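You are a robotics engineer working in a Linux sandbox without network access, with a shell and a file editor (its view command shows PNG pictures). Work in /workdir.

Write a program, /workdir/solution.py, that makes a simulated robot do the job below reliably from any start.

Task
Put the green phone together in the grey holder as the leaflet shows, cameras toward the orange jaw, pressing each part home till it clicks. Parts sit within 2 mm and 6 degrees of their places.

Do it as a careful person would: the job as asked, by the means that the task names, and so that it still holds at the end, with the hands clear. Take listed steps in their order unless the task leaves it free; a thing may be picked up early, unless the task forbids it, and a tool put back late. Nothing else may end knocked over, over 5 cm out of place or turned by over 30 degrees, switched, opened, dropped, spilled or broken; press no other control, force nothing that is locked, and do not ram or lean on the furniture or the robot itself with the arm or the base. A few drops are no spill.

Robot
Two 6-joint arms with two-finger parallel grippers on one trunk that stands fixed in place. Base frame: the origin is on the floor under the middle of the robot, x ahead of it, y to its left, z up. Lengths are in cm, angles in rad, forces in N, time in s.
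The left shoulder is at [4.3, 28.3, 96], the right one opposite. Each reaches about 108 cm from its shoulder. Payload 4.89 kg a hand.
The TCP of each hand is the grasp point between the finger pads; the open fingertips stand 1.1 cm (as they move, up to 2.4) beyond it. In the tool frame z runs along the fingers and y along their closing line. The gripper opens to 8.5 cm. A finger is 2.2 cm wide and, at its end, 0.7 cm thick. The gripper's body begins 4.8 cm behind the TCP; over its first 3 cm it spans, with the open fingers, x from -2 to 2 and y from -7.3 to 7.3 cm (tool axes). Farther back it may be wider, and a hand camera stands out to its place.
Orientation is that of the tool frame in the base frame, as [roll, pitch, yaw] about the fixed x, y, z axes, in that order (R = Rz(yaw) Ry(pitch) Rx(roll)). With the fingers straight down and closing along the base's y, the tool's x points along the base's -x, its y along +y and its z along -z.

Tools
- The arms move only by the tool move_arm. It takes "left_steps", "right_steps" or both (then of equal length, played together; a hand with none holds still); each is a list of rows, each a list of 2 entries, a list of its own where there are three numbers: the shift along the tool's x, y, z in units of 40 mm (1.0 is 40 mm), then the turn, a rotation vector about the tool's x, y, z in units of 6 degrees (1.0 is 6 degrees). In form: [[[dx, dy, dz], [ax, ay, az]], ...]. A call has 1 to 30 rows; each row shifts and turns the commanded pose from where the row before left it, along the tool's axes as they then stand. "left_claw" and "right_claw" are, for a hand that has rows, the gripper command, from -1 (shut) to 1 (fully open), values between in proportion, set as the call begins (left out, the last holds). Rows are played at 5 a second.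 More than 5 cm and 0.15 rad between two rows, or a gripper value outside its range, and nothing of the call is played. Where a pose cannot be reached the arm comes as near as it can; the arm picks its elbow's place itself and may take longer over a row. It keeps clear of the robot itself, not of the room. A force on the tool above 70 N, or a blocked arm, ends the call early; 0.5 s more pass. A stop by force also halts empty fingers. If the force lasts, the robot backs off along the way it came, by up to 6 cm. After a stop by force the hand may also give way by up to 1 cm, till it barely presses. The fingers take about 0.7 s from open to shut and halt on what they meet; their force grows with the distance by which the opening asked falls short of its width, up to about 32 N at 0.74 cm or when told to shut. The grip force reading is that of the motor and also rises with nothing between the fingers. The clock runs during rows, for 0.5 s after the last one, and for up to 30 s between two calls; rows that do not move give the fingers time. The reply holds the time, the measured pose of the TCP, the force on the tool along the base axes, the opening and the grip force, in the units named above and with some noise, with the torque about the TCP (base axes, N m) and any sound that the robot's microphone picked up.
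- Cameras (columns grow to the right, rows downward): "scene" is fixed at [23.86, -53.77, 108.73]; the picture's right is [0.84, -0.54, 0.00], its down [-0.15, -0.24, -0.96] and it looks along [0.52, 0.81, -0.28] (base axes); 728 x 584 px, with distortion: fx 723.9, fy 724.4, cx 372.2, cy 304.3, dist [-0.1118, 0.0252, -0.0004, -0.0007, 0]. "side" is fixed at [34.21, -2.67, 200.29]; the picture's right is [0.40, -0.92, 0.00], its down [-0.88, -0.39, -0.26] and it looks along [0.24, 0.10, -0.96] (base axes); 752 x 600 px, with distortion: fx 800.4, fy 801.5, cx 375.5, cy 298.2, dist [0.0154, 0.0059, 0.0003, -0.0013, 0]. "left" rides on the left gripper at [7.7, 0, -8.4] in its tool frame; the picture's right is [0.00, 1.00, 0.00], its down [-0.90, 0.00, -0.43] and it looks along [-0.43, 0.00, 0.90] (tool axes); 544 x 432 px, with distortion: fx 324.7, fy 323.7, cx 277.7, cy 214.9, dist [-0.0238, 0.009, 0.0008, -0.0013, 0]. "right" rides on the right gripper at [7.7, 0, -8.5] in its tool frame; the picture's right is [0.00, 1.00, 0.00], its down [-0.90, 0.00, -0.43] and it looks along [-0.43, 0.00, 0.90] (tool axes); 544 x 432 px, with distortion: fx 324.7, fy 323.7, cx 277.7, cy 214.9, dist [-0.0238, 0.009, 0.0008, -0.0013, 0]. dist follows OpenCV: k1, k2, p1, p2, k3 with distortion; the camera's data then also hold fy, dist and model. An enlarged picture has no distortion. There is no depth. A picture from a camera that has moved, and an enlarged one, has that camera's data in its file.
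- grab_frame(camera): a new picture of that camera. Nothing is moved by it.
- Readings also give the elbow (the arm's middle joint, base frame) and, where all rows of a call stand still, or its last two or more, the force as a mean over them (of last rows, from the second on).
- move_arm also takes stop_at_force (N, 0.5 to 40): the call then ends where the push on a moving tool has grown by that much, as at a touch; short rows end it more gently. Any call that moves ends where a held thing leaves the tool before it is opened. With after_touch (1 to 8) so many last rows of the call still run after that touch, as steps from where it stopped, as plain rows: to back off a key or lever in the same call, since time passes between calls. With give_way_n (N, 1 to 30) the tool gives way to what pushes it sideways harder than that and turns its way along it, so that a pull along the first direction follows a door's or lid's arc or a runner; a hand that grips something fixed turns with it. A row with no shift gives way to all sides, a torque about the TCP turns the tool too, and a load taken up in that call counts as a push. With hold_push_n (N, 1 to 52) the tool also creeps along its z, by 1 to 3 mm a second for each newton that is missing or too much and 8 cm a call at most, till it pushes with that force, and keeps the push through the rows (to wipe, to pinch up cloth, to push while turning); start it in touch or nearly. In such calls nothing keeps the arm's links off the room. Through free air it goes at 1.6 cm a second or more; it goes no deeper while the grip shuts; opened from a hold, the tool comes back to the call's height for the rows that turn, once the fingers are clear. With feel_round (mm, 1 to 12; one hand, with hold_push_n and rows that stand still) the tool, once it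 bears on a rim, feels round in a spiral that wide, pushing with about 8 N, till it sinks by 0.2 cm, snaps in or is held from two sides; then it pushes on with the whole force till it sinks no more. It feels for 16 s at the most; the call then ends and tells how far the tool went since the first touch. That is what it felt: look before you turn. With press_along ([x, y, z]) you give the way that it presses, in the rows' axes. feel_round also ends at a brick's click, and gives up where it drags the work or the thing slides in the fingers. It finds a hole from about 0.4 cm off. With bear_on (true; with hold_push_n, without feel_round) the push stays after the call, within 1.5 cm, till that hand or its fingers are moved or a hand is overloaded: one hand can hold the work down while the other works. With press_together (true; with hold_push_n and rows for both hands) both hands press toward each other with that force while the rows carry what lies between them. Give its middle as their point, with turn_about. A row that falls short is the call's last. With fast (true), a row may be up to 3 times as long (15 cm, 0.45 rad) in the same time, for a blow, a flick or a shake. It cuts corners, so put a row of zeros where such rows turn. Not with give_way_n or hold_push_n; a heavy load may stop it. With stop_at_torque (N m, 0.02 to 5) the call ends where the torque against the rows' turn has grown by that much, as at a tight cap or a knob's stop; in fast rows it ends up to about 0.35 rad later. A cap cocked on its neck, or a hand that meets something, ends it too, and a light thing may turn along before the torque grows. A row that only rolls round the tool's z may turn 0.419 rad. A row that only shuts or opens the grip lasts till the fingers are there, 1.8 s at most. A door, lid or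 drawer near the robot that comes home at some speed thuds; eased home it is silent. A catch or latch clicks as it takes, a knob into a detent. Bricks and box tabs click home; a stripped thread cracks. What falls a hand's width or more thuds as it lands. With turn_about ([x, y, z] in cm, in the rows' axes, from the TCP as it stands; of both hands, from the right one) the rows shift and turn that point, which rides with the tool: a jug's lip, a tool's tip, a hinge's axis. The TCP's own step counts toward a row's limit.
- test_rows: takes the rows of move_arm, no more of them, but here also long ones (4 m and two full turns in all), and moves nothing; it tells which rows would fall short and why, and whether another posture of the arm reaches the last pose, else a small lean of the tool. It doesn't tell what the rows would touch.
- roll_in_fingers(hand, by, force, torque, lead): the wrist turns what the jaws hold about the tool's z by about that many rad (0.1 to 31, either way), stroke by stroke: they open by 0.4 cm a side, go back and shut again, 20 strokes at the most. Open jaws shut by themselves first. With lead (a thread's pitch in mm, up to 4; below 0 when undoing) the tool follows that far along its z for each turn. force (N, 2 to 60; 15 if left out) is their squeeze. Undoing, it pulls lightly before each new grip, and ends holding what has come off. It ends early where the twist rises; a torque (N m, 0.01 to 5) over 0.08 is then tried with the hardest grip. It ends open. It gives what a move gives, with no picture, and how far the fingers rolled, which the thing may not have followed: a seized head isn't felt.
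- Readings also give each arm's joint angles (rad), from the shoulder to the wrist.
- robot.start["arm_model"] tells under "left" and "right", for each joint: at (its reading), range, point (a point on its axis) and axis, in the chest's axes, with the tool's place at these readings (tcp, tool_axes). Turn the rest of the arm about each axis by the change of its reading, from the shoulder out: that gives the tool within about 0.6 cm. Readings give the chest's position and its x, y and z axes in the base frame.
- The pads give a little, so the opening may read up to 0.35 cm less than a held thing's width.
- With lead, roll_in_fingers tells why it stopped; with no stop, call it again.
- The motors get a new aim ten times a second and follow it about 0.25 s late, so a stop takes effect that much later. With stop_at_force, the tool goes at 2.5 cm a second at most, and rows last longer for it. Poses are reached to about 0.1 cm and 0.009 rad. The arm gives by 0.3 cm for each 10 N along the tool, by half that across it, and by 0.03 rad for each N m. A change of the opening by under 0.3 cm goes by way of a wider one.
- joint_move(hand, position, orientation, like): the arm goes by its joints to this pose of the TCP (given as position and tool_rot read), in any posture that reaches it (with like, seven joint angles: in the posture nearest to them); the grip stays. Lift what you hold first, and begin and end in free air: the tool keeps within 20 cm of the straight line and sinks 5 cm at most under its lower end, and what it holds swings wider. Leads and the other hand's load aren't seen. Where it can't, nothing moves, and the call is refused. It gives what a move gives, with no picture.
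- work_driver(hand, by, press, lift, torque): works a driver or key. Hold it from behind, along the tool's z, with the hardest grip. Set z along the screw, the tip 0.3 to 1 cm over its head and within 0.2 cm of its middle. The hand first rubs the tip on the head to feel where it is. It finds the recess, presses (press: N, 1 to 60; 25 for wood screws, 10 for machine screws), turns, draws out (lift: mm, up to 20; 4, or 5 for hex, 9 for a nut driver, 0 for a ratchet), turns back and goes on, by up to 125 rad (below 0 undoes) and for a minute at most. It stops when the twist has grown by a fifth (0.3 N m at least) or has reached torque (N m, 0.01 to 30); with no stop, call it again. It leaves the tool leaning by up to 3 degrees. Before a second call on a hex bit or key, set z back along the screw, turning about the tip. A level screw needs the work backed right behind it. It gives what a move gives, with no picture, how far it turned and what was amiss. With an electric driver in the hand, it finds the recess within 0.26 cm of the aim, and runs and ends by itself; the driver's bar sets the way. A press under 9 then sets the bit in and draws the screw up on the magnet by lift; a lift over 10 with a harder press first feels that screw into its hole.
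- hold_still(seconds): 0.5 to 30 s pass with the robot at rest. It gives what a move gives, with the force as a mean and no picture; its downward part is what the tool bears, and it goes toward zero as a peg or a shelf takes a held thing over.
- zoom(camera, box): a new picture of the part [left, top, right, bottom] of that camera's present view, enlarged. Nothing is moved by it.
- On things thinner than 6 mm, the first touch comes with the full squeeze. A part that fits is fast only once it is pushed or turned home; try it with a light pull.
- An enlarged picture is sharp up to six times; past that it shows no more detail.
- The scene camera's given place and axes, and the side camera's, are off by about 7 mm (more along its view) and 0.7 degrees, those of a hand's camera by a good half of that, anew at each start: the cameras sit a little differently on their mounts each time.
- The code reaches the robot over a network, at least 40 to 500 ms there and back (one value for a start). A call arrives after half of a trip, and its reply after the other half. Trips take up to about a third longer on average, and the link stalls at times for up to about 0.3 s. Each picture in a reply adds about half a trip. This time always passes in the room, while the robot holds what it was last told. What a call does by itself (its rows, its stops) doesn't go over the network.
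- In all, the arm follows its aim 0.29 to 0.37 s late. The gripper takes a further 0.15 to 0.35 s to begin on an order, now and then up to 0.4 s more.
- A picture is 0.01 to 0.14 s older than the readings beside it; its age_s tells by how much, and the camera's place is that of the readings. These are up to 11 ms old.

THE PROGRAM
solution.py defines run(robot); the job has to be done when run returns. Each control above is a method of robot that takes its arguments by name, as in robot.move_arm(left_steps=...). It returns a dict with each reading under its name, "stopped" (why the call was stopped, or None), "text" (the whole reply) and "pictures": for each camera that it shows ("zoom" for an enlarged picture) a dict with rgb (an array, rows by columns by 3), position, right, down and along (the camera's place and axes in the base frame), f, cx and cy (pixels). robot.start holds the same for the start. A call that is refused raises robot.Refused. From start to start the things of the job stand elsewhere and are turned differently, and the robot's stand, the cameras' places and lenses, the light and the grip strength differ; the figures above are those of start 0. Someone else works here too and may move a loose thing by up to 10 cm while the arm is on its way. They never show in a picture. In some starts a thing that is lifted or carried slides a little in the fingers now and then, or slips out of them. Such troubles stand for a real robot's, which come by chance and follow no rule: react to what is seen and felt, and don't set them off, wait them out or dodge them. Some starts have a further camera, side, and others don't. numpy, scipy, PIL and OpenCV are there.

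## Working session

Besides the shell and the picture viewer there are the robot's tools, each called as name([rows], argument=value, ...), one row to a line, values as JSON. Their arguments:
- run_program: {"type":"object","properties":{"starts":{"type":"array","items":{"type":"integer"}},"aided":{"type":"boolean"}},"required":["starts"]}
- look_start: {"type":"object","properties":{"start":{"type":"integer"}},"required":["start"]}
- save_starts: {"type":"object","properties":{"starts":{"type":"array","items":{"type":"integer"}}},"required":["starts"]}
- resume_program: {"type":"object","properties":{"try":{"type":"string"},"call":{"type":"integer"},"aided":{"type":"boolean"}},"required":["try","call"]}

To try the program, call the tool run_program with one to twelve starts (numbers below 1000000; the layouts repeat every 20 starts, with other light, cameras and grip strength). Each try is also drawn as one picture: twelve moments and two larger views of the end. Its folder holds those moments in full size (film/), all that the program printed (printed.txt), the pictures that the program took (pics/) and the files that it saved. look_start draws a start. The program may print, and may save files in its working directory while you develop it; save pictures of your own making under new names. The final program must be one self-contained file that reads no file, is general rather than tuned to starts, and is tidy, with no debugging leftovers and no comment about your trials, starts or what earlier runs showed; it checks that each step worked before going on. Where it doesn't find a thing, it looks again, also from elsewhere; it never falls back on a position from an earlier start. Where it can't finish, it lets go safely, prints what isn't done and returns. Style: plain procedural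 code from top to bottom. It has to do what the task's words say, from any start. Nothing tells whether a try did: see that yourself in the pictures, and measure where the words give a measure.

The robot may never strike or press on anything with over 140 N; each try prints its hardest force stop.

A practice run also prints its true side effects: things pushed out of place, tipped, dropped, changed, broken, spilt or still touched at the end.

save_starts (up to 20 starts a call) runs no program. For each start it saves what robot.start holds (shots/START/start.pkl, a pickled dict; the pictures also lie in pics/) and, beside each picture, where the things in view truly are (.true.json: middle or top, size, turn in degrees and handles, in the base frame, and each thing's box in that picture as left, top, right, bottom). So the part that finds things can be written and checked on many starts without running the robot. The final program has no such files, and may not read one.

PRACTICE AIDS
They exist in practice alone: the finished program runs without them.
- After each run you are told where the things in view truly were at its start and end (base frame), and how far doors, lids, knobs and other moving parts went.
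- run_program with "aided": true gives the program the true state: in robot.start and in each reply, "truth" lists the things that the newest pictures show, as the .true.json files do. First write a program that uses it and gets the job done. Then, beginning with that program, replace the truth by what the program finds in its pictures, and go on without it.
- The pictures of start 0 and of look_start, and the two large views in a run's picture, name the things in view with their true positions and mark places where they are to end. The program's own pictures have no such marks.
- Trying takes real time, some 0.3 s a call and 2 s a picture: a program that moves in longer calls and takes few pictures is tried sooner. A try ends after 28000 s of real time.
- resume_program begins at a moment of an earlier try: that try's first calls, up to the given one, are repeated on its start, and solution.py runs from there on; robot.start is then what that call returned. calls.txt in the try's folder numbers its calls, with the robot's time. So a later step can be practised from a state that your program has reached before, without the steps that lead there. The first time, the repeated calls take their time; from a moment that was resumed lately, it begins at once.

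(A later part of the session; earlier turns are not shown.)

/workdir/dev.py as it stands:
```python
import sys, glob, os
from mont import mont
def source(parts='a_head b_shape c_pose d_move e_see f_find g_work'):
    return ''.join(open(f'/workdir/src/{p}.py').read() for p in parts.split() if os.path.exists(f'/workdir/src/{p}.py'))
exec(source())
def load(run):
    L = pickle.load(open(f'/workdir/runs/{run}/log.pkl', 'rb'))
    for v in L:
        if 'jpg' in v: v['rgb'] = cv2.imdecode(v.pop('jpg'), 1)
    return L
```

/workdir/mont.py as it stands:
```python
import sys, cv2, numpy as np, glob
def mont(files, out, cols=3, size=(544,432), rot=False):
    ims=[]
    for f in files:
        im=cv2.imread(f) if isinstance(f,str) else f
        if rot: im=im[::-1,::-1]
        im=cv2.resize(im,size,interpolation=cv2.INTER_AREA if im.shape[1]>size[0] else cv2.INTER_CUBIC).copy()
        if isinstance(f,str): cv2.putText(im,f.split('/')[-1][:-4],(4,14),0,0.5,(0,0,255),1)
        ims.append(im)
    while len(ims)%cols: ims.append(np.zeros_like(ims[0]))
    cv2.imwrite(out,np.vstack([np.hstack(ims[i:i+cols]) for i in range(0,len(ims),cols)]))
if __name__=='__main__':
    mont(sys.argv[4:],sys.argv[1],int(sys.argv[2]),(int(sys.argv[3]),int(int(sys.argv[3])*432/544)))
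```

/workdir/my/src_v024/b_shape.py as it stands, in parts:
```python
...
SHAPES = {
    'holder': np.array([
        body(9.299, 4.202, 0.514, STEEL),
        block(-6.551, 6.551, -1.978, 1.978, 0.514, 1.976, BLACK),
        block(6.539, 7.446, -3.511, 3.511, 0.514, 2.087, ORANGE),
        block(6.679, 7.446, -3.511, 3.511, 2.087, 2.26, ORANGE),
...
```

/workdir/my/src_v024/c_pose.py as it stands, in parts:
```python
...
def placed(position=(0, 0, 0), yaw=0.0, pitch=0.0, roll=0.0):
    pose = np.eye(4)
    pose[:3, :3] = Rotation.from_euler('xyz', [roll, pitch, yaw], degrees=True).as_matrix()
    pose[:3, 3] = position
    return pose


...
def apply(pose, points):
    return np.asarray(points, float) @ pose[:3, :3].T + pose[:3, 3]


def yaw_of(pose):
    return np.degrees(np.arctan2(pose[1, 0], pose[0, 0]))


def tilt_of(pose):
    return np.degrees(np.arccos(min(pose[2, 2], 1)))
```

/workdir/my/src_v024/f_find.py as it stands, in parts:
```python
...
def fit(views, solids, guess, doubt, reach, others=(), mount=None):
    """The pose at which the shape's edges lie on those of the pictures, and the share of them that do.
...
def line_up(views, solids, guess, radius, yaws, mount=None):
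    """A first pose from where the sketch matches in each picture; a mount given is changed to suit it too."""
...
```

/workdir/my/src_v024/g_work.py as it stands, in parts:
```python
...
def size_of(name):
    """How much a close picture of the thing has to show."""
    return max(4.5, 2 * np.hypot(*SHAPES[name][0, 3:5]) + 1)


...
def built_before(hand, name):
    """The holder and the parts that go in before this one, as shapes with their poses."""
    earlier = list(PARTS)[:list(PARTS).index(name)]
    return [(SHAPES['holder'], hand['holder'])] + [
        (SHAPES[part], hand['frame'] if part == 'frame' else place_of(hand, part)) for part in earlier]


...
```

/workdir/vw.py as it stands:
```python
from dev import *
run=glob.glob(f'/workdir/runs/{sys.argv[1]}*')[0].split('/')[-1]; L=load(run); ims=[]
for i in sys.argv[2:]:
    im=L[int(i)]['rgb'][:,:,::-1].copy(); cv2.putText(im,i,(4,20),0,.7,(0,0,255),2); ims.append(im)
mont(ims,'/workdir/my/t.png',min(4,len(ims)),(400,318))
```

run_program(starts=[1,43,47], aided=true)

```text
start 1: the program ran to its end; ended at 1396 s after 1103 calls; force stops 2, the hardest at 98 N; side effects: none; picture: runs/026_start1/film.png
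truly, at the start (base frame, cm): bare phone frame middle [68.1, 12.0, 75.5], turned -90.0 degrees; main board middle [62.9, -13.8, 75.4], turned -92.0 degrees; main camera middle [73.9, -13.4, 75.5], turned -92.0 degrees; earpiece middle [68.3, -23.8, 75.4], turned -92.0 degrees; wide camera middle [68.5, -18.4, 75.5], turned -92.0 degrees; usb board middle [73.5, -24.0, 75.4], turned -92.0 degrees; vibration motor middle [73.7, -18.6, 75.4], turned -92.0 degrees; loudspeaker middle [68.7, -13.2, 75.5], turned -92.0 degrees; slim battery middle [75.4, 20.5, 75.4], turned -90.0 degrees; board cover middle [62.6, -21.8, 75.3], turned -92.0 degrees; port cover middle [57.6, -18.0, 75.3], turned -92.0 degrees; green back shell middle [62.4, 20.4, 75.0], turned -90.0 degrees; small parts mat middle [65.9, -18.3, 74.6], turned -92.0 degrees; large parts mat middle [68.1, 16.2, 74.6], turned -90.0 degrees; red tape gun middle [72.4, 40.4, 76.9], turned 10.0 degrees; green phone leaflet middle [90.8, 4.2, 88.5], turned -86.0 degrees
truly, at the end (base frame, cm): bare phone frame middle [70.0, 0.0, 76.3], turned -90.0 degrees; main board middle [73.8, -0.9, 76.5], turned -90.0 degrees; main camera middle [75.4, 1.8, 76.6], turned -90.0 degrees; earpiece middle [75.8, -0.1, 76.6], turned -91.0 degrees; wide camera middle [73.8, 1.8, 76.6], turned -91.0 degrees; usb board middle [64.4, 1.1, 76.5], turned -90.0 degrees; vibration motor middle [65.6, 1.6, 76.6], turned -87.0 degrees; loudspeaker middle [64.9, -1.6, 76.6], turned -90.0 degrees; slim battery middle [69.3, 0.0, 76.6], turned -90.0 degrees; board cover middle [73.8, -0.9, 76.8], turned -89.0 degrees; port cover middle [64.4, 1.1, 76.8], turned -91.0 degrees; green back shell middle [70.0, 0.0, 76.8], turned -90.0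 degrees; red tape gun middle [72.4, 40.4, 76.9], turned 10.0 degrees; brown return carton right bottom flap middle [61.3, 60.0, 74.4], turned to -0.0 degrees (shut 90.0, open 0.0); brown return carton back bottom flap middle [60.9, 63.0, 75.1], turned to 0.0 degrees (shut 90.0, open 0.0); small parts mat middle [65.9, -18.3, 74.6], turned -92.0 degrees
truly, parts that move: light switch rocker turns from -7 (shut) to 7 (open) degrees: 7 at the start, 7 to 7 on the way, 7 at the end; brown return carton right bottom flap turns from 90 (shut) to 0 (open) degrees: -0 at the start, -0 to -0 on the way, -0 at the end; brown return carton back bottom flap turns from 90 (shut) to 0 (open) degrees: 0 at the start, 0 to 0 on the way, 0 at the end; brown return carton right wall turns from 90 (shut) to 0 (open) degrees: 2 at the start, 2 to 2 on the way, 2 at the end
calls 745 pictures 358 real 1837

start 43: the program ran to its end; ended at 919 s after 646 calls; force stops 0; side effects: none; picture: runs/026_start43/film.png
truly, at the start (base frame, cm): bare phone frame middle [80.7, 11.0, 75.5], turned -87.0 degrees; main board middle [79.0, -11.0, 75.4], turned -95.0 degrees; main camera middle [90.0, -11.2, 75.5], turned -95.0 degrees; earpiece middle [83.9, -21.3, 75.4], turned -95.0 degrees; wide camera middle [84.4, -15.9, 75.5], turned -95.0 degrees; usb board middle [89.0, -21.7, 75.4], turned -95.0 degrees; vibration motor middle [89.5, -16.4, 75.4], turned -95.0 degrees; loudspeaker middle [84.8, -10.7, 75.5], turned -95.0 degrees; slim battery middle [87.7, 19.7, 75.4], turned -87.0 degrees; board cover middle [78.2, -18.9, 75.3], turned -95.0 degrees; port cover middle [73.4, -14.9, 75.3], turned -95.0 degrees; green back shell middle [74.7, 19.1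, 75.0], turned -87.0 degrees; small parts mat middle [81.8, -15.7, 74.6], turned -95.0 degrees; large parts mat middle [80.5, 15.2, 74.6], turned -87.0 degrees
truly, at the end (base frame, cm): bare phone frame middle [80.0, 0.0, 76.3], turned -90.0 degrees; main board middle [83.8, -0.9, 76.5], turned -91.0 degrees; main camera middle [85.4, 1.8, 76.6], turned -89.0 degrees; earpiece middle [85.8, -0.1, 76.6], turned -92.0 degrees; wide camera middle [83.8, 1.8, 76.6], turned -88.0 degrees; usb board middle [74.4, 1.1, 76.5], turned -90.0 degrees; vibration motor middle [75.6, 1.6, 76.6], turned -91.0 degrees; loudspeaker middle [74.9, -1.6, 76.6], turned -90.0 degrees; slim battery middle [79.3, 0.0, 76.6], turned -90.0 degrees; board cover middle [83.8, -0.9, 76.8], turned -90.0 degrees; port cover middle [74.4, 1.1, 76.8], turned -89.0 degrees; green back shell middle [80.0, 0.0, 76.8], turned -90.0 degrees; brown return carton right bottom flap middle [71.3, 60.0, 74.4], turned to -0.0 degrees (shut 90.0, open 0.0); brown return carton back bottom flap middle [70.9, 63.0, 75.1], turned to 0.0 degrees (shut 90.0, open 0.0); red tape gun middle [82.4, 40.4, 76.9], turned 10.0 degrees; brown return carton right wall middle [79.0, 60.0, 74.4], turned to 2.0 degrees (shut 90.0, open 0.0)
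truly, parts that move: light switch rocker turns from -7 (shut) to 7 (open) degrees: 7 at the start, 7 to 7 on the way, 7 at the end; brown return carton right bottom flap turns from 90 (shut) to 0 (open) degrees: -0 at the start, -0 to -0 on the way, -0 at the end; brown return carton back bottom flap turns from 90 (shut) to 0 (open) degrees: 0 at the start, 0 to 0 on the way, 0 at the end; brown return carton right wall turns from 90 (shut) to 0 (open) degrees: 2 at the start, 2 to 2 on the way, 2 at the end; brown return carton right top flap turns from 90 (shut) to 0 (open) degrees: -0 at the start, -0 to -0 on the way, -0 at the end
pop at back shell
calls 500 pictures 146 real 1196

start 47: the program ran to its end; ended at 882 s after 644 calls; force stops 0; side effects: none; picture: runs/026_start47/film.png
truly, at the start (base frame, cm): bare phone frame middle [80.5, 11.8, 75.5], turned -90.0 degrees; main board middle [74.7, -9.5, 75.4], turned -86.0 degrees; main camera middle [85.6, -8.0, 75.5], turned -86.0 degrees; earpiece middle [81.1, -18.9, 75.4], turned -86.0 degrees; wide camera middle [80.8, -13.5, 75.5], turned -86.0 degrees; usb board middle [86.3, -18.5, 75.4], turned -86.0 degrees; vibration motor middle [86.0, -13.2, 75.4], turned -86.0 degrees; loudspeaker middle [80.5, -8.3, 75.5], turned -86.0 degrees; slim battery middle [87.9, 20.2, 75.4], turned -90.0 degrees; board cover middle [75.2, -17.4, 75.3], turned -86.0 degrees; port cover middle [69.8, -14.2, 75.3], turned -86.0 degrees; green back shell middle [67.0, 12.1, 74.6], turned -175.0 degrees; small parts mat middle [78.2, -13.6, 74.6], turned -86.0 degrees; large parts mat middle [80.5, 16.0, 74.6], turned -90.0 degrees
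truly, at the end (base frame, cm): bare phone frame middle [80.0, 0.0, 76.3], turned -90.0 degrees; main board middle [83.8, -0.9, 76.5], turned -91.0 degrees; main camera middle [85.4, 1.8, 76.6], turned -88.0 degrees; earpiece middle [85.8, -0.1, 76.6], turned -90.0 degrees; wide camera middle [83.8, 1.8, 76.6], turned -92.0 degrees; usb board middle [74.4, 1.1, 76.5], turned -91.0 degrees; vibration motor middle [75.6, 1.6, 76.6], turned -90.0 degrees; loudspeaker middle [74.9, -1.6, 76.6], turned -91.0 degrees; slim battery middle [79.3, 0.0, 76.6], turned -90.0 degrees; board cover middle [83.8, -0.9, 76.8], turned -88.0 degrees; port cover middle [74.4, 1.1, 76.8], turned -92.0 degrees; green back shell middle [80.0, 0.0, 76.8], turned -90.0 degrees; brown return carton right bottom flap middle [71.3, 60.0, 74.4], turned to -0.0 degrees (shut 90.0, open 0.0); brown return carton back bottom flap middle [70.9, 63.0, 75.1], turned to 0.0 degrees (shut 90.0, open 0.0); red tape gun middle [82.4, 40.4, 76.9], turned 10.0 degrees; brown return carton right wall middle [79.0, 60.0, 74.4], turned to 2.0 degrees (shut 90.0, open 0.0)
truly, parts that move: light switch rocker turns from -7 (shut) to 7 (open) degrees: 7 at the start, 7 to 7 on the way, 7 at the end; brown return carton right bottom flap turns from 90 (shut) to 0 (open) degrees: -0 at the start, -0 to -0 on the way, -0 at the end; brown return carton back bottom flap turns from 90 (shut) to 0 (open) degrees: 0 at the start, 0 to 0 on the way, 0 at the end; brown return carton right wall turns from 90 (shut) to 0 (open) degrees: 2 at the start, 2 to 2 on the way, 2 at the end; brown return carton right top flap turns from 90 (shut) to 0 (open) degrees: -0 at the start, -0 to -0 on the way, -0 at the end
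calls 484 pictures 160 real 1133
```

```bash
cd /workdir; for r in runs/026*; do echo $r; sed 's/False/F/g;s/True/T/g;s/, /,/g' $r/res.txt; done; grep -n -i "force on\|above 70\|N on\|blocked" runs/026_start1/moves.txt | cut -c1-260; python3 summ.py 026 | cut -c1-420
```

```text
runs/026_start1
frame [([1,0,13,0,0,0],F,F)]
main board [([-21,2,16,0,1,1],F,F),[0,0,0],([-1,0,-1,0,0,0],T,F)]
earpiece [([-21,10,27,-2,9,-4],F,F),[30,-11,-18],'unseen']
main camera [([0,0,11,0,0,1],F,F)]
wide camera [([-4,36,18,5,0,-1],F,F),[4,-37,-18],([-1,1,4,0,0,-1],T,F)]
usb board [([-2,-2,12,0,0,0],F,F)]
vibration motor [([-27,24,28,9,18,5],F,F),[40,-30,-28],([1,1,2,0,0,3],T,F)]
loudspeaker [([14,36,24,4,0,2],F,F),[-16,-44,-25],([1,1,-2,0,0,0],T,F)]
battery [([0,-1,12,0,0,0],F,F)]
board cover [([2,2,17,0,0,1],F,F)]
port cover [([11,34,5,0,0,-1],F,F),[-14,-39,3],([-1,0,6,0,0,-1],T,F)]
back shell [([-7,-20,36,4,1,2],F,F),[8,36,-30],([-11,0,14,2,-1,0],T,F)]
runs/026_start43
frame [([4,-26,17,-2,0,1],F,F),[-8,38,-2],([-1,5,13,0,0,0],F,F)]
main board [([-1,22,13,1,0,-1],F,F),[-6,-27,-11],([-3,0,-1,0,0,-1],T,F)]
earpiece [([-17,-23,25,-3,9,-2],F,F),[23,37,-12],([1,-2,2,0,0,-2],T,F)]
main camera [([26,18,25,0,0,1],F,F),[-32,-25,-25],([0,0,1,0,0,1],T,F)]
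wide camera [([-3,23,18,6,0,2],F,F),[2,-31,-15],([-2,-1,3,0,0,2],T,F)]
usb board [([-28,11,26,0,-1,2],F,F),[33,-16,-22],([3,-3,-1,0,0,0],T,F)]
vibration motor [([29,-3,19,0,-3,-2],F,F),[-38,-6,-12],([1,-1,2,0,0,-1],T,F)]
loudspeaker [([24,1,18,-1,-2,0],F,F),[-37,-5,-10],([0,2,-1,0,0,0],T,F)]
battery [([-3,-5,11,0,0,0],F,F)]
board cover [([11,-26,17,0,0,1],F,F),[-20,36,1],([-1,0,3,0,0,0],T,F)]
port cover [([-9,-18,16,0,0,2],F,F),[0,0,0],([-1,0,4,0,0,2],T,F)]
back shell [([-8,1,17,0,-1,0],T,T)]
runs/026_start47
frame [([-27,12,20,0,1,-1],F,F),[25,-10,-2],([1,-2,18,0,0,0],F,F)]
main board [([-1,-1,11,0,0,-1],F,F)]
earpiece [([5,-1,11,0,0,0],F,F)]
main camera [([-23,-13,16,0,2,2],F,F),[23,8,-8],([2,-1,-1,0,0,2],T,F)]
wide camera [([0,-3,11,0,0,-2],F,F)]
usb board [([-20,33,27,0,0,-1],F,F),[23,-46,-24],([2,1,0,0,0,-1],T,F)]
vibration motor [([-18,0,28,0,8,-1],F,F),[0,0,0],([3,1,2,0,0,0],T,F)]
loudspeaker [([0,1,13,0,0,-1],F,F)]
battery [([-5,27,15,2,0,1],F,F),[2,-29,-17],([-1,1,1,0,0,0],T,F)]
board cover [([2,3,18,0,0,2],F,F)]
port cover [([-17,13,11,0,0,-2],F,F),[0,0,0],([1,2,2,0,0,-2],T,F)]
back shell [([-31,17,50,-3,-3,-1],F,F),[44,-25,-37],([1,2,6,0,0,0],F,F)]
377:411 l t 536.0 n 10 at [87.33 14.46 82.14] miss [-7.3  -8.08  0.82] rot [-29.  50. -22.] F [-3.7, -0.5, 0.4] w 2.81 0.1 q4 0.72 stops so far: 1, the hardest at 98 N | stopped in row 8 (left hand): the force on the tool passed its limit at 98 N (the readings
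378:413 l t 537.5 n 4 at [87.5  14.6  82.47] miss [-6.71 -1.94  1.01] rot [-22. 140.  -7.] F [-6.0, -0.6, 1.8] w 2.81 0.1 q4 0.67 stops so far: 2, the hardest at 98 N | stopped in row 3 (left hand): the force on the tool passed its limit at 90 N (the readings 
026_start1 calls 745 pictures 358 real 1837  
  frame     s88 M96 l:c97 h92 t(-4,4,71) M88 M88 [2,0,14 -0,0,-0] P3 P6! M93 [4,0,2 -0,0,-0] CALl87 CALr85  
  earpiece  s81 M100 r:c100 h100 t(-9,5,38) h100 t(-2,-4,37) M85 M38 M45 s51 M20 M32 s45 M21 M21 s44 M21 M21 s54 M18 M22 s38 M0 M12 s37 M12 M15 s53 M36 M57 s50 M24 s50 M11 M19 s48 M21 M20 s48 M15 M36 s47 M0 M9 s33 M15 s32 M40 s30 M30 s14 s13 s13 s37 M13 s33 M11 M6 s32 M15 s26 M0 M6 s25 M11 M4 s24 s67 M0 M0 s43 M13 s40 M21 M21 s56 M41 M43 s41 M13 M48 s40 M0 M12 s50 M18 M21 s48 M0 M40 s46 M24 M21 s47 M24 M48 s44 M0 M36
  main came s71 M98 r:c98 h99 t(1,-5,56) h100 t(5,-4,57) M99 M99 [-1,1,14 -0,-0,1] P3! M99 [1,0,0 -0,-1,1]  
  usb board s49 M90 r:c87 h79 t(9,1,49) h82 t(-2,-3,50) M79 M75 [-1,-3,13 -0,-0,0] P3! M90 [0,0,-2 0,-0,0]  
  battery   s78 M97 l:c100 h98 t(6,-3,34) h97 t(-5,2,35) M99 M100 [-1,-2,11 0,-0,0] P3! M100 [-4,0,-2 0,-0,0]  
  board cov s88 M99 r:c100 h100 t(6,-6,56) h100 t(-4,5,60) M99 M100 [4,2,18 0,-0,1] P3! M100 [0,0,5 0,-0,1] 
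026_start43 pop at back shell calls 500 pictures 146 real 1196  
  frame     s81 M97 l:c96 h90 t(2,-4,30) M91 M89 M88 [-2,3,13 0,0,0] P3 P6! M91 [-1,2,0 -0,0,-0] CALl81 CALr89  
  battery   s71 M90 l:c100 h96 t(3,-6,29) h96 t(-7,4,31) h95 t(-3,6,31) M100 M100 [-3,-5,12 0,-0,-0] P3! M100 [-2,0,-1 0,-0,-0]  
  main boar P3 P6 P10 P14  
  earpiece  P3 P6 P10 P14  
  main came P3 P6 P10 P14  
  wide came P3 P6 P10 P14  
  usb board P3 P6 P10 P14  
  vibration P3 P6 P10 P14  
  loudspeak P3 P6 P10 P14  
  battery   P3 P6 P10 P14  
  board cov P3 P6 P10 P14  
  port cove P3 P6 P10 P14  
  back shel P3 P6 P10 P14
026_start47 calls 484 pictures 160 real 1133  
  frame     s89 M97 l:c94 h92 t(11,-1,34) h95 t(12,-4,34) h93 t(6,-7,38) h94 t(-6,0,18) M92 M92 M92 [4,-2,16 -0,0,0] P3 P6! M93 [-1,-1,4 0,0,0] CALl88 CALr90  
  main boar s67 M89 r:c96 h95 t(-5,1,48) h86 t(5,5,49) M91 M90 [0,-3,14 -0,0,-1] P3! M89 [1,1,1 0,0,-1]  
  earpiece  s79 M100 r:c99 h100 t(-1,2,44) M96 M95 [2,0,14 -0,0,0] P3! M78 [4,-1,1 -0,0,0]  
  wide came s68 M99 r:c100 h100 t(5,0,65) h99 t(0,-4,64) M83 M85 [2,-3,15 -0,-0,-2] P3! M76 [3,1,-1 0,-0,-2]  
  loudspeak s59 M99 r:c100 h99 t(1,-4,40) M95 M95 [3,0,14 0,-0,-1] P3! M91 [4,1,1 0,0,-1]  
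  board cov s80 M88 r:c100 h100 t(6,1,63) h100 t(4,-3,61) M100 M99 [2,0,18 0,0,2] P3! M100 [3,-2,4 0,-0,2]  
  back shel s30 M93 l:c80 h77 t(-4,-3,55) M87 M92 M89 [3,1,3 -0,-0,0] P3! M94 [5,2,-11 -0,-0,0]
```

```bash
cd /workdir; grep -n "earpiece" runs/026_start1/moves.txt | sed -n 8,20p | cut -c1-130; sed -n 372,380p runs/026_start1/moves.txt | cut -c1-150; n=$(grep -n "measure . earpiece q 0.38" runs/026_start1/moves.txt | head -1 | cut -d: -f1); sed -n "$((n-10)),$((n))p" runs/026_start1/moves.txt | cut -c1-190
```

```text
170:    # held r earpiece q 1.00 [-0.02  0.02  0.01] [-3.4 -0.3  0.1] views [51] 
171:    # slid r earpiece q 1.00 [-0.04  0.02  0.04] [-3.4 -0.3  0.1] views [51] 
174:    # touch r earpiece q 1.00 [-0.02 -0.04  0.37] [-0.3  0.1 -0.2] views [] 
176:    # released r earpiece q 0.00 [75.57 -0.05 79.02] [-179.1   -0.2  177.1] views [] 
180:    # measure r earpiece q 0.86 [-0.06 -0.01  0.27] [-2.1  8.5 -1.4] views [52, 53] 
189:    # measure r earpiece q 0.39 [ 0.1  -0.09 -0.09] [ 0.5 -7.3  3.3] views [54, 55] 
192:    # measure r earpiece q 0.46 [ 0.09 -0.09 -0.09] [ 2.2 -6.6  4.3] views [56, 57] 
194:    # scout r earpiece q 0.52 [63.   -2.5  75.27] [  0.   0. 180.] views [58] 
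197:    # measure r earpiece q 0.20 [0.06 0.4  0.14] [ 0.6 -1.4  0.2] views [59, 60] 
200:    # measure r earpiece q 0.32 [-0.03 -0.04  0.09] [-1.   2.6 -0.2] views [61, 62] 
201:    # scout r earpiece q 0.46 [71.33 -0.94 75.27] [  0.   0. -90.] views [58] 
204:    # measure r earpiece q 0.22 [ 0.25 -0.37  1.02] [-0.7 -0.  -0.2] views [63, 64] 
207:    # measure r earpiece q 0.22 [ 0.02 -0.06  0.1 ] [-1.1 -0.  -0.2] views [65, 66] 
    # measure l earpiece q 0.13 [ 0.21 -0.24  0.69] [-0.   0.1 -0.2] views [150, 151] 
407 l t 531.5 n 4 at [76.35  4.59 81.01] miss [ 0.05 -0.19 -0.22] rot [-2.  0. -2.] F [-0.23, 0.41, -0.23] w 2.76 0.1 q4 1.13 
409 l t 533.0 n 4 at [76.35 -1.17 81.34] miss [0.05 0.05 0.11] rot [-2.  0. -2.] F [0.46, -0.78, 0.04] w 2.76 0.2 q4 0.98 
    # measure l earpiece q 0.48 [-0.65 -0.17  0.03] [-1.6  0.6  2. ] views [152, 153] 
    # scout l earpiece q 0.41 [92.42 19.54 75.27] [   0.    0. -100.] views [145] 
411 l t 536.0 n 10 at [87.33 14.46 82.14] miss [-7.3  -8.08  0.82] rot [-29.  50. -22.] F [-3.7, -0.5, 0.4] w 2.81 0.1 q4 0.72 stops so far: 1, the ha
413 l t 537.5 n 4 at [87.5  14.6  82.47] miss [-6.71 -1.94  1.01] rot [-22. 140.  -7.] F [-6.0, -0.6, 1.8] w 2.81 0.1 q4 0.67 stops so far: 2, the har
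    # measure l earpiece q 0.00 [ 3.   -5.71  8.19] [ 0.   0.  13.5] views [154, 155] 
415 l t 539.5 n 5 at [88.78 20.68 88.76] miss [-0.2   0.11  0.13] rot [  2. -10.  -2.] F [-0.8, -0.08, -0.02] w 2.78 0.1 q4 0.75 stops so far: 2, the 
518 r t 668.3 n 4 at [69.97  1.6  81.39] miss [-0.17 -0.19  0.01] rot [ 2.  4. -1.] F [0.07, 0.24, -0.01] w 2.79 0.0 q4 1.22 stops so far: 2, the hardest at 98 N
520 r t 669.9 n 4 at [70.05 -4.17 81.43] miss [-0.09  0.04  0.05] rot [ 2.  4. -2.] F [-0.02, -0.53, 0.06] w 2.79 0.1 q4 1.35 stops so far: 2, the hardest at 98 N
    # measure r earpiece q 0.19 [0.02 0.07 0.11] [-1.4  0.1 -0.3] views [204, 205] 
    # scout r earpiece q 0.48 [66.25  1.84 75.27] [  0.   0. 180.] views [197] 
522 r t 673.5 n 12 at [ 51.97 -39.99  99.9 ] miss [-0.03  0.01 -0.1 ] rot [ 0. -0. -0.] F [-0.3, -0.5, -0.2] w 2.79 0.1 q4 2.00 stops so far: 2, the hardest at 98 N
523 l t 676.8 n 13 at [68.5   4.82 81.55] miss [ 0.04 -0.02  0.23] rot [1. 7. 2.] F [0.43, -0.58, -0.14] w 2.79 0.0 q4 1.41 stops so far: 2, the hardest at 98 N
525 l t 678.3 n 4 at [68.39 -1.24 81.38] miss [-0.07 -0.08  0.06] rot [1. 7. 2.] F [0.39, -0.31, -0.17] w 2.79 0.1 q4 1.28 stops so far: 2, the hardest at 98 N
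    # measure l earpiece q 0.23 [0.58 0.33 1.06] [-1.7  0.2 -0.2] views [206, 207] 
527 l t 680.2 n 4 at [68.45  4.72 81.17] miss [0.09 0.12 0.03] rot [1. 7. 2.] F [0.05, 0.48, 0.02] w 2.79 0.0 q4 1.41 stops so far: 2, the hardest at 98 N
529 l t 681.8 n 4 at [68.44 -1.51 81.02] miss [ 0.08 -0.11 -0.12] rot [1. 7. 2.] F [0.0, -0.47, 0.06] w 2.79 0.1 q4 1.27 stops so far: 2, the hardest at 98 N
    # measure l earpiece q 0.38 [ 0.2  -0.01  0.58] [-2.2  3.9  0.3] views [208, 209] 
```

```bash
cd /workdir; sed -n 180,189p runs/026_start1/moves.txt | cut -c1-200; grep -n "lies . earpiece\|press . earpiece" runs/026_start1/moves.txt | cut -c1-120;  python3 vw.py 026_start1 52 53 54 55 56 57 145 154
```

```text
    # measure r earpiece q 0.86 [-0.06 -0.01  0.27] [-2.1  8.5 -1.4] views [52, 53] 
190 r t 253.5 n 5 at [76.1   0.   81.17] miss [-0.1   0.02  0.01] rot [-2.  1.  0.] F [0.21, -0.35, 0.02] w 0.02 33.0 q4 1.22 
191 r t 254.4 n 1 at [76.25  0.06 80.16] miss [0.05 0.08 0.  ] rot [-3.  1. -0.] F [1.0, -1.0, 0.1] w 0.02 32.7 q4 1.22 
192 r t 255.3 n 1 at [76.2  -0.04 80.19] miss [ 0.   -0.02  0.03] rot [-2.  1.  0.] F [0.3, 0.0, -0.6] w 0.02 33.0 q4 1.22 
193 r t 257.4 n 12 at [76.21 -0.16 79.51] miss [ 0.01 -0.14  1.05] rot [-3.  1. -0.] F [0.2, 0.0, 1.3] w 0.02 33.9 q4 1.22 stopped in row 8 (
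194 r t 259.9 n 9 at [76.51 -0.27 79.33] miss [-0.    0.03 -0.18] rot [-2.  1.  0.] F [0.57, 0.43, 2.66] w 0.02 33.8 q4 1.22 
195 r t 260.8 n 1 at [76.5  -0.18 80.59] miss [-0.01  0.1  -0.14] rot [-3.  1. -0.] F [-0.4, 0.2, -0.2] w 0.02 32.9 q4 1.21 
196 r t 262.2 n 4 at [78.18  3.08 81.8 ] miss [-0.07  0.08 -0.01] rot [-7.  2. -1.] F [-0.15, 0.64, 0.36] w 2.79 0.0 q4 0.83 
198 r t 263.8 n 4 at [78.34 -3.18 81.76] miss [ 0.09 -0.18 -0.05] rot [-7.  0. -2.] F [0.15, 0.06, -0.09] w 2.79 0.1 q4 1.00 
    # measure r earpiece q 0.39 [ 0.1  -0.09 -0.09] [ 0.5 -7.3  3.3] views [54, 55] 
555:    # lies r earpiece q 0.00 [-0.51 -0.01  0.27] [ 0.7 29.4 -0.4] views [] 
562:    # lies r earpiece q 0.00 [-0.47  0.02  0.25] [ 0.1 32.5 -1.4] views [] 
572:    # lies r earpiece q 0.00 [-0.46 -0.02  0.23] [ 0.1 28.9  0. ] views [] 
602:    # lies r earpiece q 0.00 [ 0.01 -0.    0.14] [ 0.4 -0.6 -0.5] views [] 
606:    # press r earpiece q 3.00 [ 0.03 -0.04  0.  ] [ 0.2 -0.6 -0.3] views [] 
611:    # lies r earpiece q 0.00 [-0.08 -0.    0.04] [0.  7.1 0.1] views [] 
```

View /workdir/my/t.png

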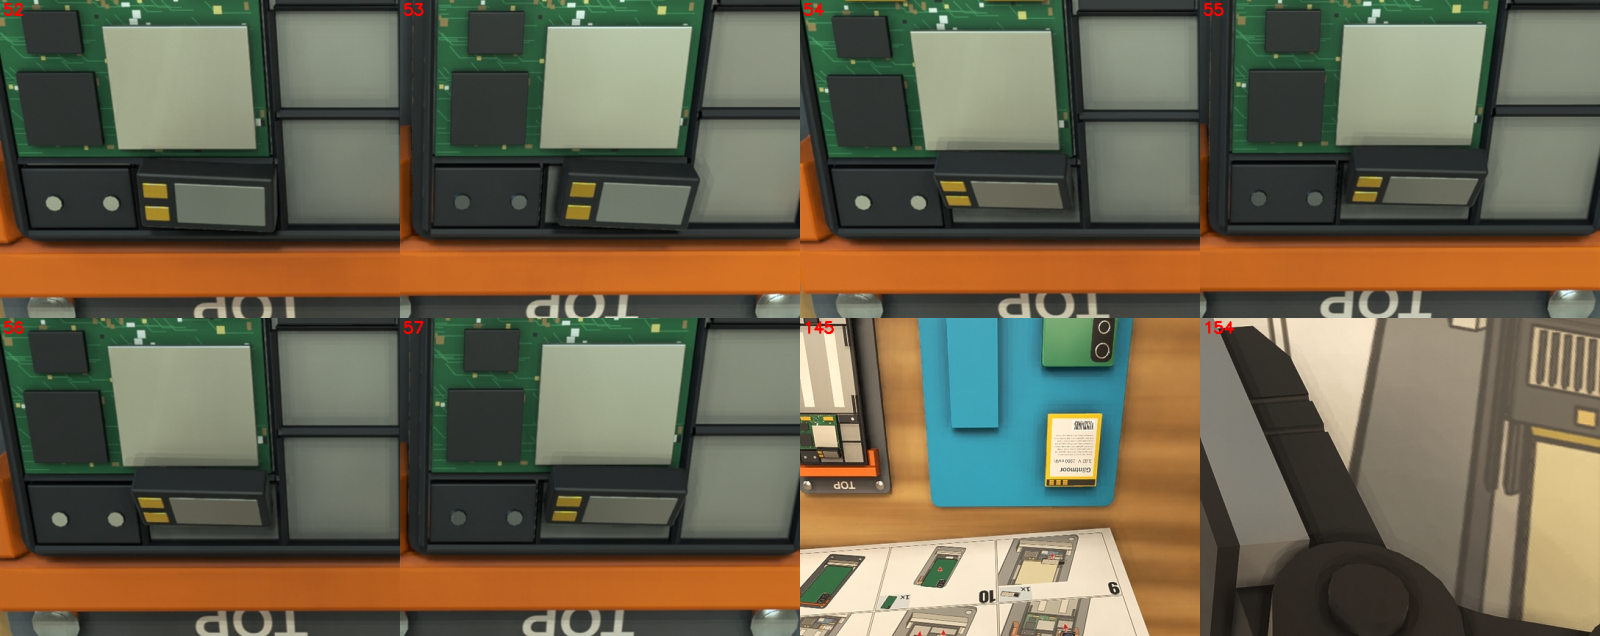

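```bash
cd /workdir; cat > top.py <<'EOF'
import json,glob,pickle,numpy as np,cv2
from mont import mont
H={0:(70,10),1:(70,0),2:(80,5),3:(80,0),4:(70,-5),5:(85,-5),6:(80,0),7:(80,0),8:(80,5),9:(75,15),10:(75,10),11:(75,15),12:(75,10),13:(70,10),14:(85,-5),15:(80,0),16:(90,-5),17:(85,5),18:(75,15),19:(85,10)}
ims=[];R={}
for s in range(20):
    T={}
    for f in glob.glob(f'/workdir/shots/{s}/pics/*.true.json'):
        for t in json.load(open(f))['things']: T[t['name']] = t
    for k,t in T.items():
        if 'carton' not in k: R.setdefault(k,[]).append(np.r_[np.array(t['centre'][:2])-H[s],t['yaw']])
    if s in (3,6,16,19):
        p=pickle.load(open(f'shots/{s}/start.pkl','rb'))['pictures']['side']
        u,v=np.meshgrid(np.arange(30,-30,-1/7),np.arange(50,-50,-1/7),indexing='ij')
        d=np.dstack([u+H[s][0],v+H[s][1],u*0+74])-p['position']
        z=d@p['along']; px=np.dstack([p['cx']+p['f']*(d@p['right'])/z,p['cy']+p['f']*(d@p['down'])/z]).astype(np.float32)
        im=cv2.remap(p['rgb'],px,None,cv2.INTER_LINEAR)[:,:,::-1].copy()
        for uu in (-20,13): cv2.line(im,(0,(30-uu)*7),(700,(30-uu)*7),(0,0,255),1)
        for vv in (-36,31): cv2.line(im,((50-vv)*7,0),((50-vv)*7,420),(0,0,255),1)
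        ims.append(im)
mont(ims,'my/t.png',2,(700,420))
for k,a in R.items(): a=np.array(a); print('%-22s'%k,len(a),a.min(0).round(1),a.max(0).round(1))
EOF
python3 top.py
```

```text
bare phone frame       20 [  -3.    9. -102.] [  0.7  14.6 -77. ]
main board             20 [  -9.1  -15.  -101. ] [ -1.   -8.8 -77. ]
main camera            20 [   1.8  -14.2 -101. ] [ 10.  -8. -77.]
earpiece               20 [  -3.1  -24.8 -101. ] [  4.9 -18.9 -77. ]
wide camera            20 [  -3.2  -19.4 -101. ] [  4.3 -13.5 -77. ]
usb board              20 [   2.   -24.8 -101. ] [ 10.1 -18.5 -77. ]
vibration motor        20 [   2.   -19.4 -101. ] [  9.5 -13.1 -77. ]
loudspeaker            20 [  -3.4  -14.2 -101. ] [  4.8  -8.3 -77. ]
slim battery           20 [   3.6   17.7 -102. ] [  8.1  22.8 -77. ]
board cover            20 [  -8.8  -23.  -101. ] [ -1.  -16.8 -77. ]
port cover             20 [ -14.2  -19.4 -101. ] [ -6.6 -12.6 -77. ]
green back shell       20 [ -15.5    8.6 -180. ] [ -5.3  24.8 174. ]
large parts mat        20 [  -3.4   13.2 -102. ] [  0.7  18.7 -77. ]
small parts mat        18 [  -5.8  -19.4 -101. ] [  1.8 -13.5 -77. ]
green phone leaflet    7 [ 20.1  -4.3 -93. ] [ 22.7   4.2 -86. ]
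red tape gun           11 [ 2.4 40.4 10. ] [ 2.4 40.4 10. ]
```

View /workdir/my/t.png

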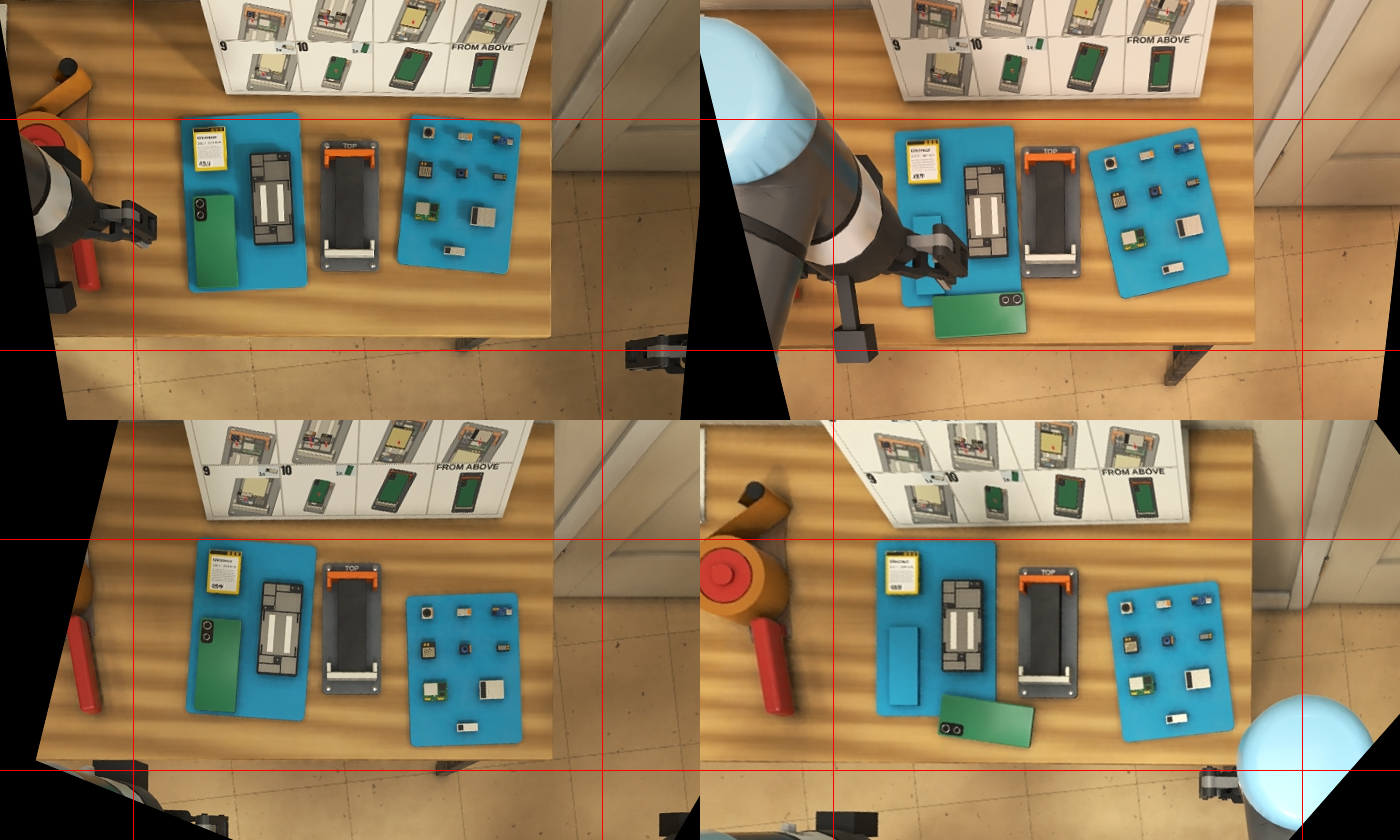

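```bash
cd /workdir; nproc; cat > t_tilt.py <<'EOF'
from dev import *
from multiprocessing import Pool
cv2.setNumThreads(1)
def one(run):
    L = load(run); N = pickle.load(open(f'runs/{run}/notes.pkl', 'rb')); out = []
    for n in N:
        if n['kind'] != 'measure' or n['share'] > 0.8: continue
        views = [L[i] for i in n['views']]; name = n['name']; solids = SHAPES[name]; guess = n['ref']
        hand = dict(holder=n['holder'], frame=n['frame']); others = built_before(hand, name)
        t = time.time()
        rough = line_up(views, solids, guess, 1.5, yaw_of(guess) + np.arange(-15, 16, 3))
        reach = 0.1 + 0.02 * size_of(name); top = placed([0, 0, solids[:, 5].max()])
        res = [fit(views, solids, rough @ top @ placed(pitch=p, roll=r) @ inv(top), [1, 1, 1, 0.1, 0.1, 0.1], reach, others) for p, r in ((20, 0), (-20, 0), (0, 20), (0, -20))]
        pose, share = max(res, key=lambda f: f[1])
        T = [t for t in views[0]['truth'] or [] if name in t['name'] and 'mat' not in t['name']]
        d = norm(np.array(T[0]['centre'][:2]) - apply(pose, [0, 0, top[2, 3] / 2])[:2]) if T else 99
        out.append((run, name, n['views'][0], round(n['share'], 2), round(tilt_of(n['pose'])), round(share, 2), round(tilt_of(pose)), round(d, 2), T[0]['tilt'] if T else None, round(time.time() - t, 1)))
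    return out
if __name__ == '__main__':
    runs = [r.split('/')[-1] for r in sorted(glob.glob('runs/023*') + glob.glob('runs/026*'))]
    R = sum(Pool(4).map(one, runs, 1), [])
    F = [r for r in R if r[7] > 1]
    print('false', len(F), 'old top', sorted([r[3] for r in F])[-8:], 'new top', [(r[1], r[5]) for r in sorted(F, key=lambda r: r[5])[-8:]])
    for r in R:
        if r[7] <= 1: print(*r)
EOF
OMP_NUM_THREADS=1 python3 t_tilt.py | cut -c1-300 | head -70
```

```text
2
false 151 old top [np.float64(0.38), np.float64(0.4), np.float64(0.4), np.float64(0.41), np.float64(0.43), np.float64(0.45), np.float64(0.48), np.float64(0.49)] new top [('earpiece', np.float64(0.45)), ('earpiece', np.float64(0.47)), ('wide camera', np.float64(0.49)), ('earpiece', np.float64(0.49)),
023_start1 frame 17 0.23 12 0.23 24 0.82 30 5.6
023_start1 frame 19 0.61 33 0.86 29 0.05 30 5.2
023_start43 earpiece 96 0.79 0 0.79 0 0.02 0 2.2
023_start43 main camera 102 0.09 2 0.19 23 0.08 18 2.0
023_start43 usb board 245 0.74 15 0.8 18 0.05 17 1.2
023_start43 usb board 248 0.8 13 0.87 16 0.08 16 1.3
023_start43 usb board 251 0.68 14 0.7 19 0.04 20 1.3
023_start43 usb board 254 0.76 19 0.76 19 0.07 20 1.3
023_start43 usb board 257 0.76 19 0.76 19 0.02 20 1.3
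023_start43 usb board 260 0.77 19 0.77 19 0.01 20 1.3
023_start43 usb board 263 0.76 19 0.77 19 0.01 20 1.3
023_start43 usb board 266 0.73 19 0.75 19 0.02 20 1.3
023_start43 usb board 269 0.78 19 0.78 19 0.02 20 1.3
023_start43 usb board 272 0.76 19 0.78 19 0.0 20 1.4
023_start43 usb board 275 0.76 19 0.76 19 0.07 20 1.4
023_start43 usb board 278 0.77 19 0.78 19 0.11 20 1.4
023_start43 loudspeaker 303 0.19 24 0.33 33 0.09 38 2.3
023_start43 battery 368 0.21 9 0.17 22 0.69 3 1.5
023_start43 board cover 413 0.12 6 0.48 13 0.9 11 1.3
023_start43 board cover 415 0.43 11 0.26 24 0.22 11 1.8
023_start43 port cover 461 0.56 23 0.58 25 0.15 26 1.3
023_start43 back shell 506 0.48 2 0.73 15 0.09 15 1.6
023_start43 back shell 508 0.71 15 0.71 15 0.09 15 1.6
023_start43 back shell 511 0.73 16 0.74 16 0.04 16 1.6
023_start45 frame 17 0.3 27 0.4 17 0.09 23 5.4
023_start47 frame 17 0.6 2 0.96 2 0.12 2 5.3
023_start50 frame 17 0.45 7 0.93 6 0.11 6 4.8
023_start52 frame 17 0.39 10 0.94 12 0.07 13 5.2
026_start1 earpiece 54 0.39 2 0.8 33 0.01 34 1.9
026_start1 earpiece 56 0.46 2 0.8 33 0.0 34 2.1
026_start1 earpiece 85 0.36 5 0.77 33 0.01 34 1.1
026_start1 earpiece 87 0.58 1 0.8 33 0.01 34 1.0
026_start1 earpiece 146 0.41 7 0.73 33 0.01 34 1.1
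026_start1 earpiece 148 0.44 2 0.78 33 0.0 34 1.0
026_start1 earpiece 185 0.19 26 0.8 33 0.01 34 1.0
026_start1 earpiece 187 0.43 19 0.45 14 0.29 34 0.9
026_start1 earpiece 244 0.63 29 0.77 33 0.0 34 1.0
026_start1 earpiece 247 0.79 32 0.79 32 0.03 34 0.9
026_start1 earpiece 250 0.74 29 0.74 29 0.02 30 1.0
026_start1 earpiece 257 0.79 7 0.81 1 0.02 0 1.0
026_start1 wide camera 280 0.75 0 0.75 0 0.02 0 1.2
026_start1 usb board 288 0.8 0 0.8 0 0.05 0 1.4
026_start1 usb board 290 0.75 0 0.77 0 0.06 0 1.3
026_start1 back shell 354 0.76 4 0.75 4 0.06 4 1.4
026_start1 back shell 356 0.77 2 0.94 0 0.05 0 1.4
026_start43 earpiece 53 0.63 9 0.64 9 0.06 3 2.2
026_start43 wide camera 71 0.8 6 0.81 6 0.1 6 2.3
026_start43 wide camera 73 0.77 0 0.8 0 0.02 0 2.4
026_start43 usb board 82 0.75 1 0.76 1 0.01 0 2.5
026_start43 back shell 144 0.79 1 0.92 0 0.07 0 2.2
026_start47 earpiece 62 0.79 0 0.8 0 0.04 0 2.2
026_start47 wide camera 84 0.76 0 0.76 0 0.02 0 2.4
026_start47 usb board 92 0.8 1 0.81 1 0.01 0 2.8
```

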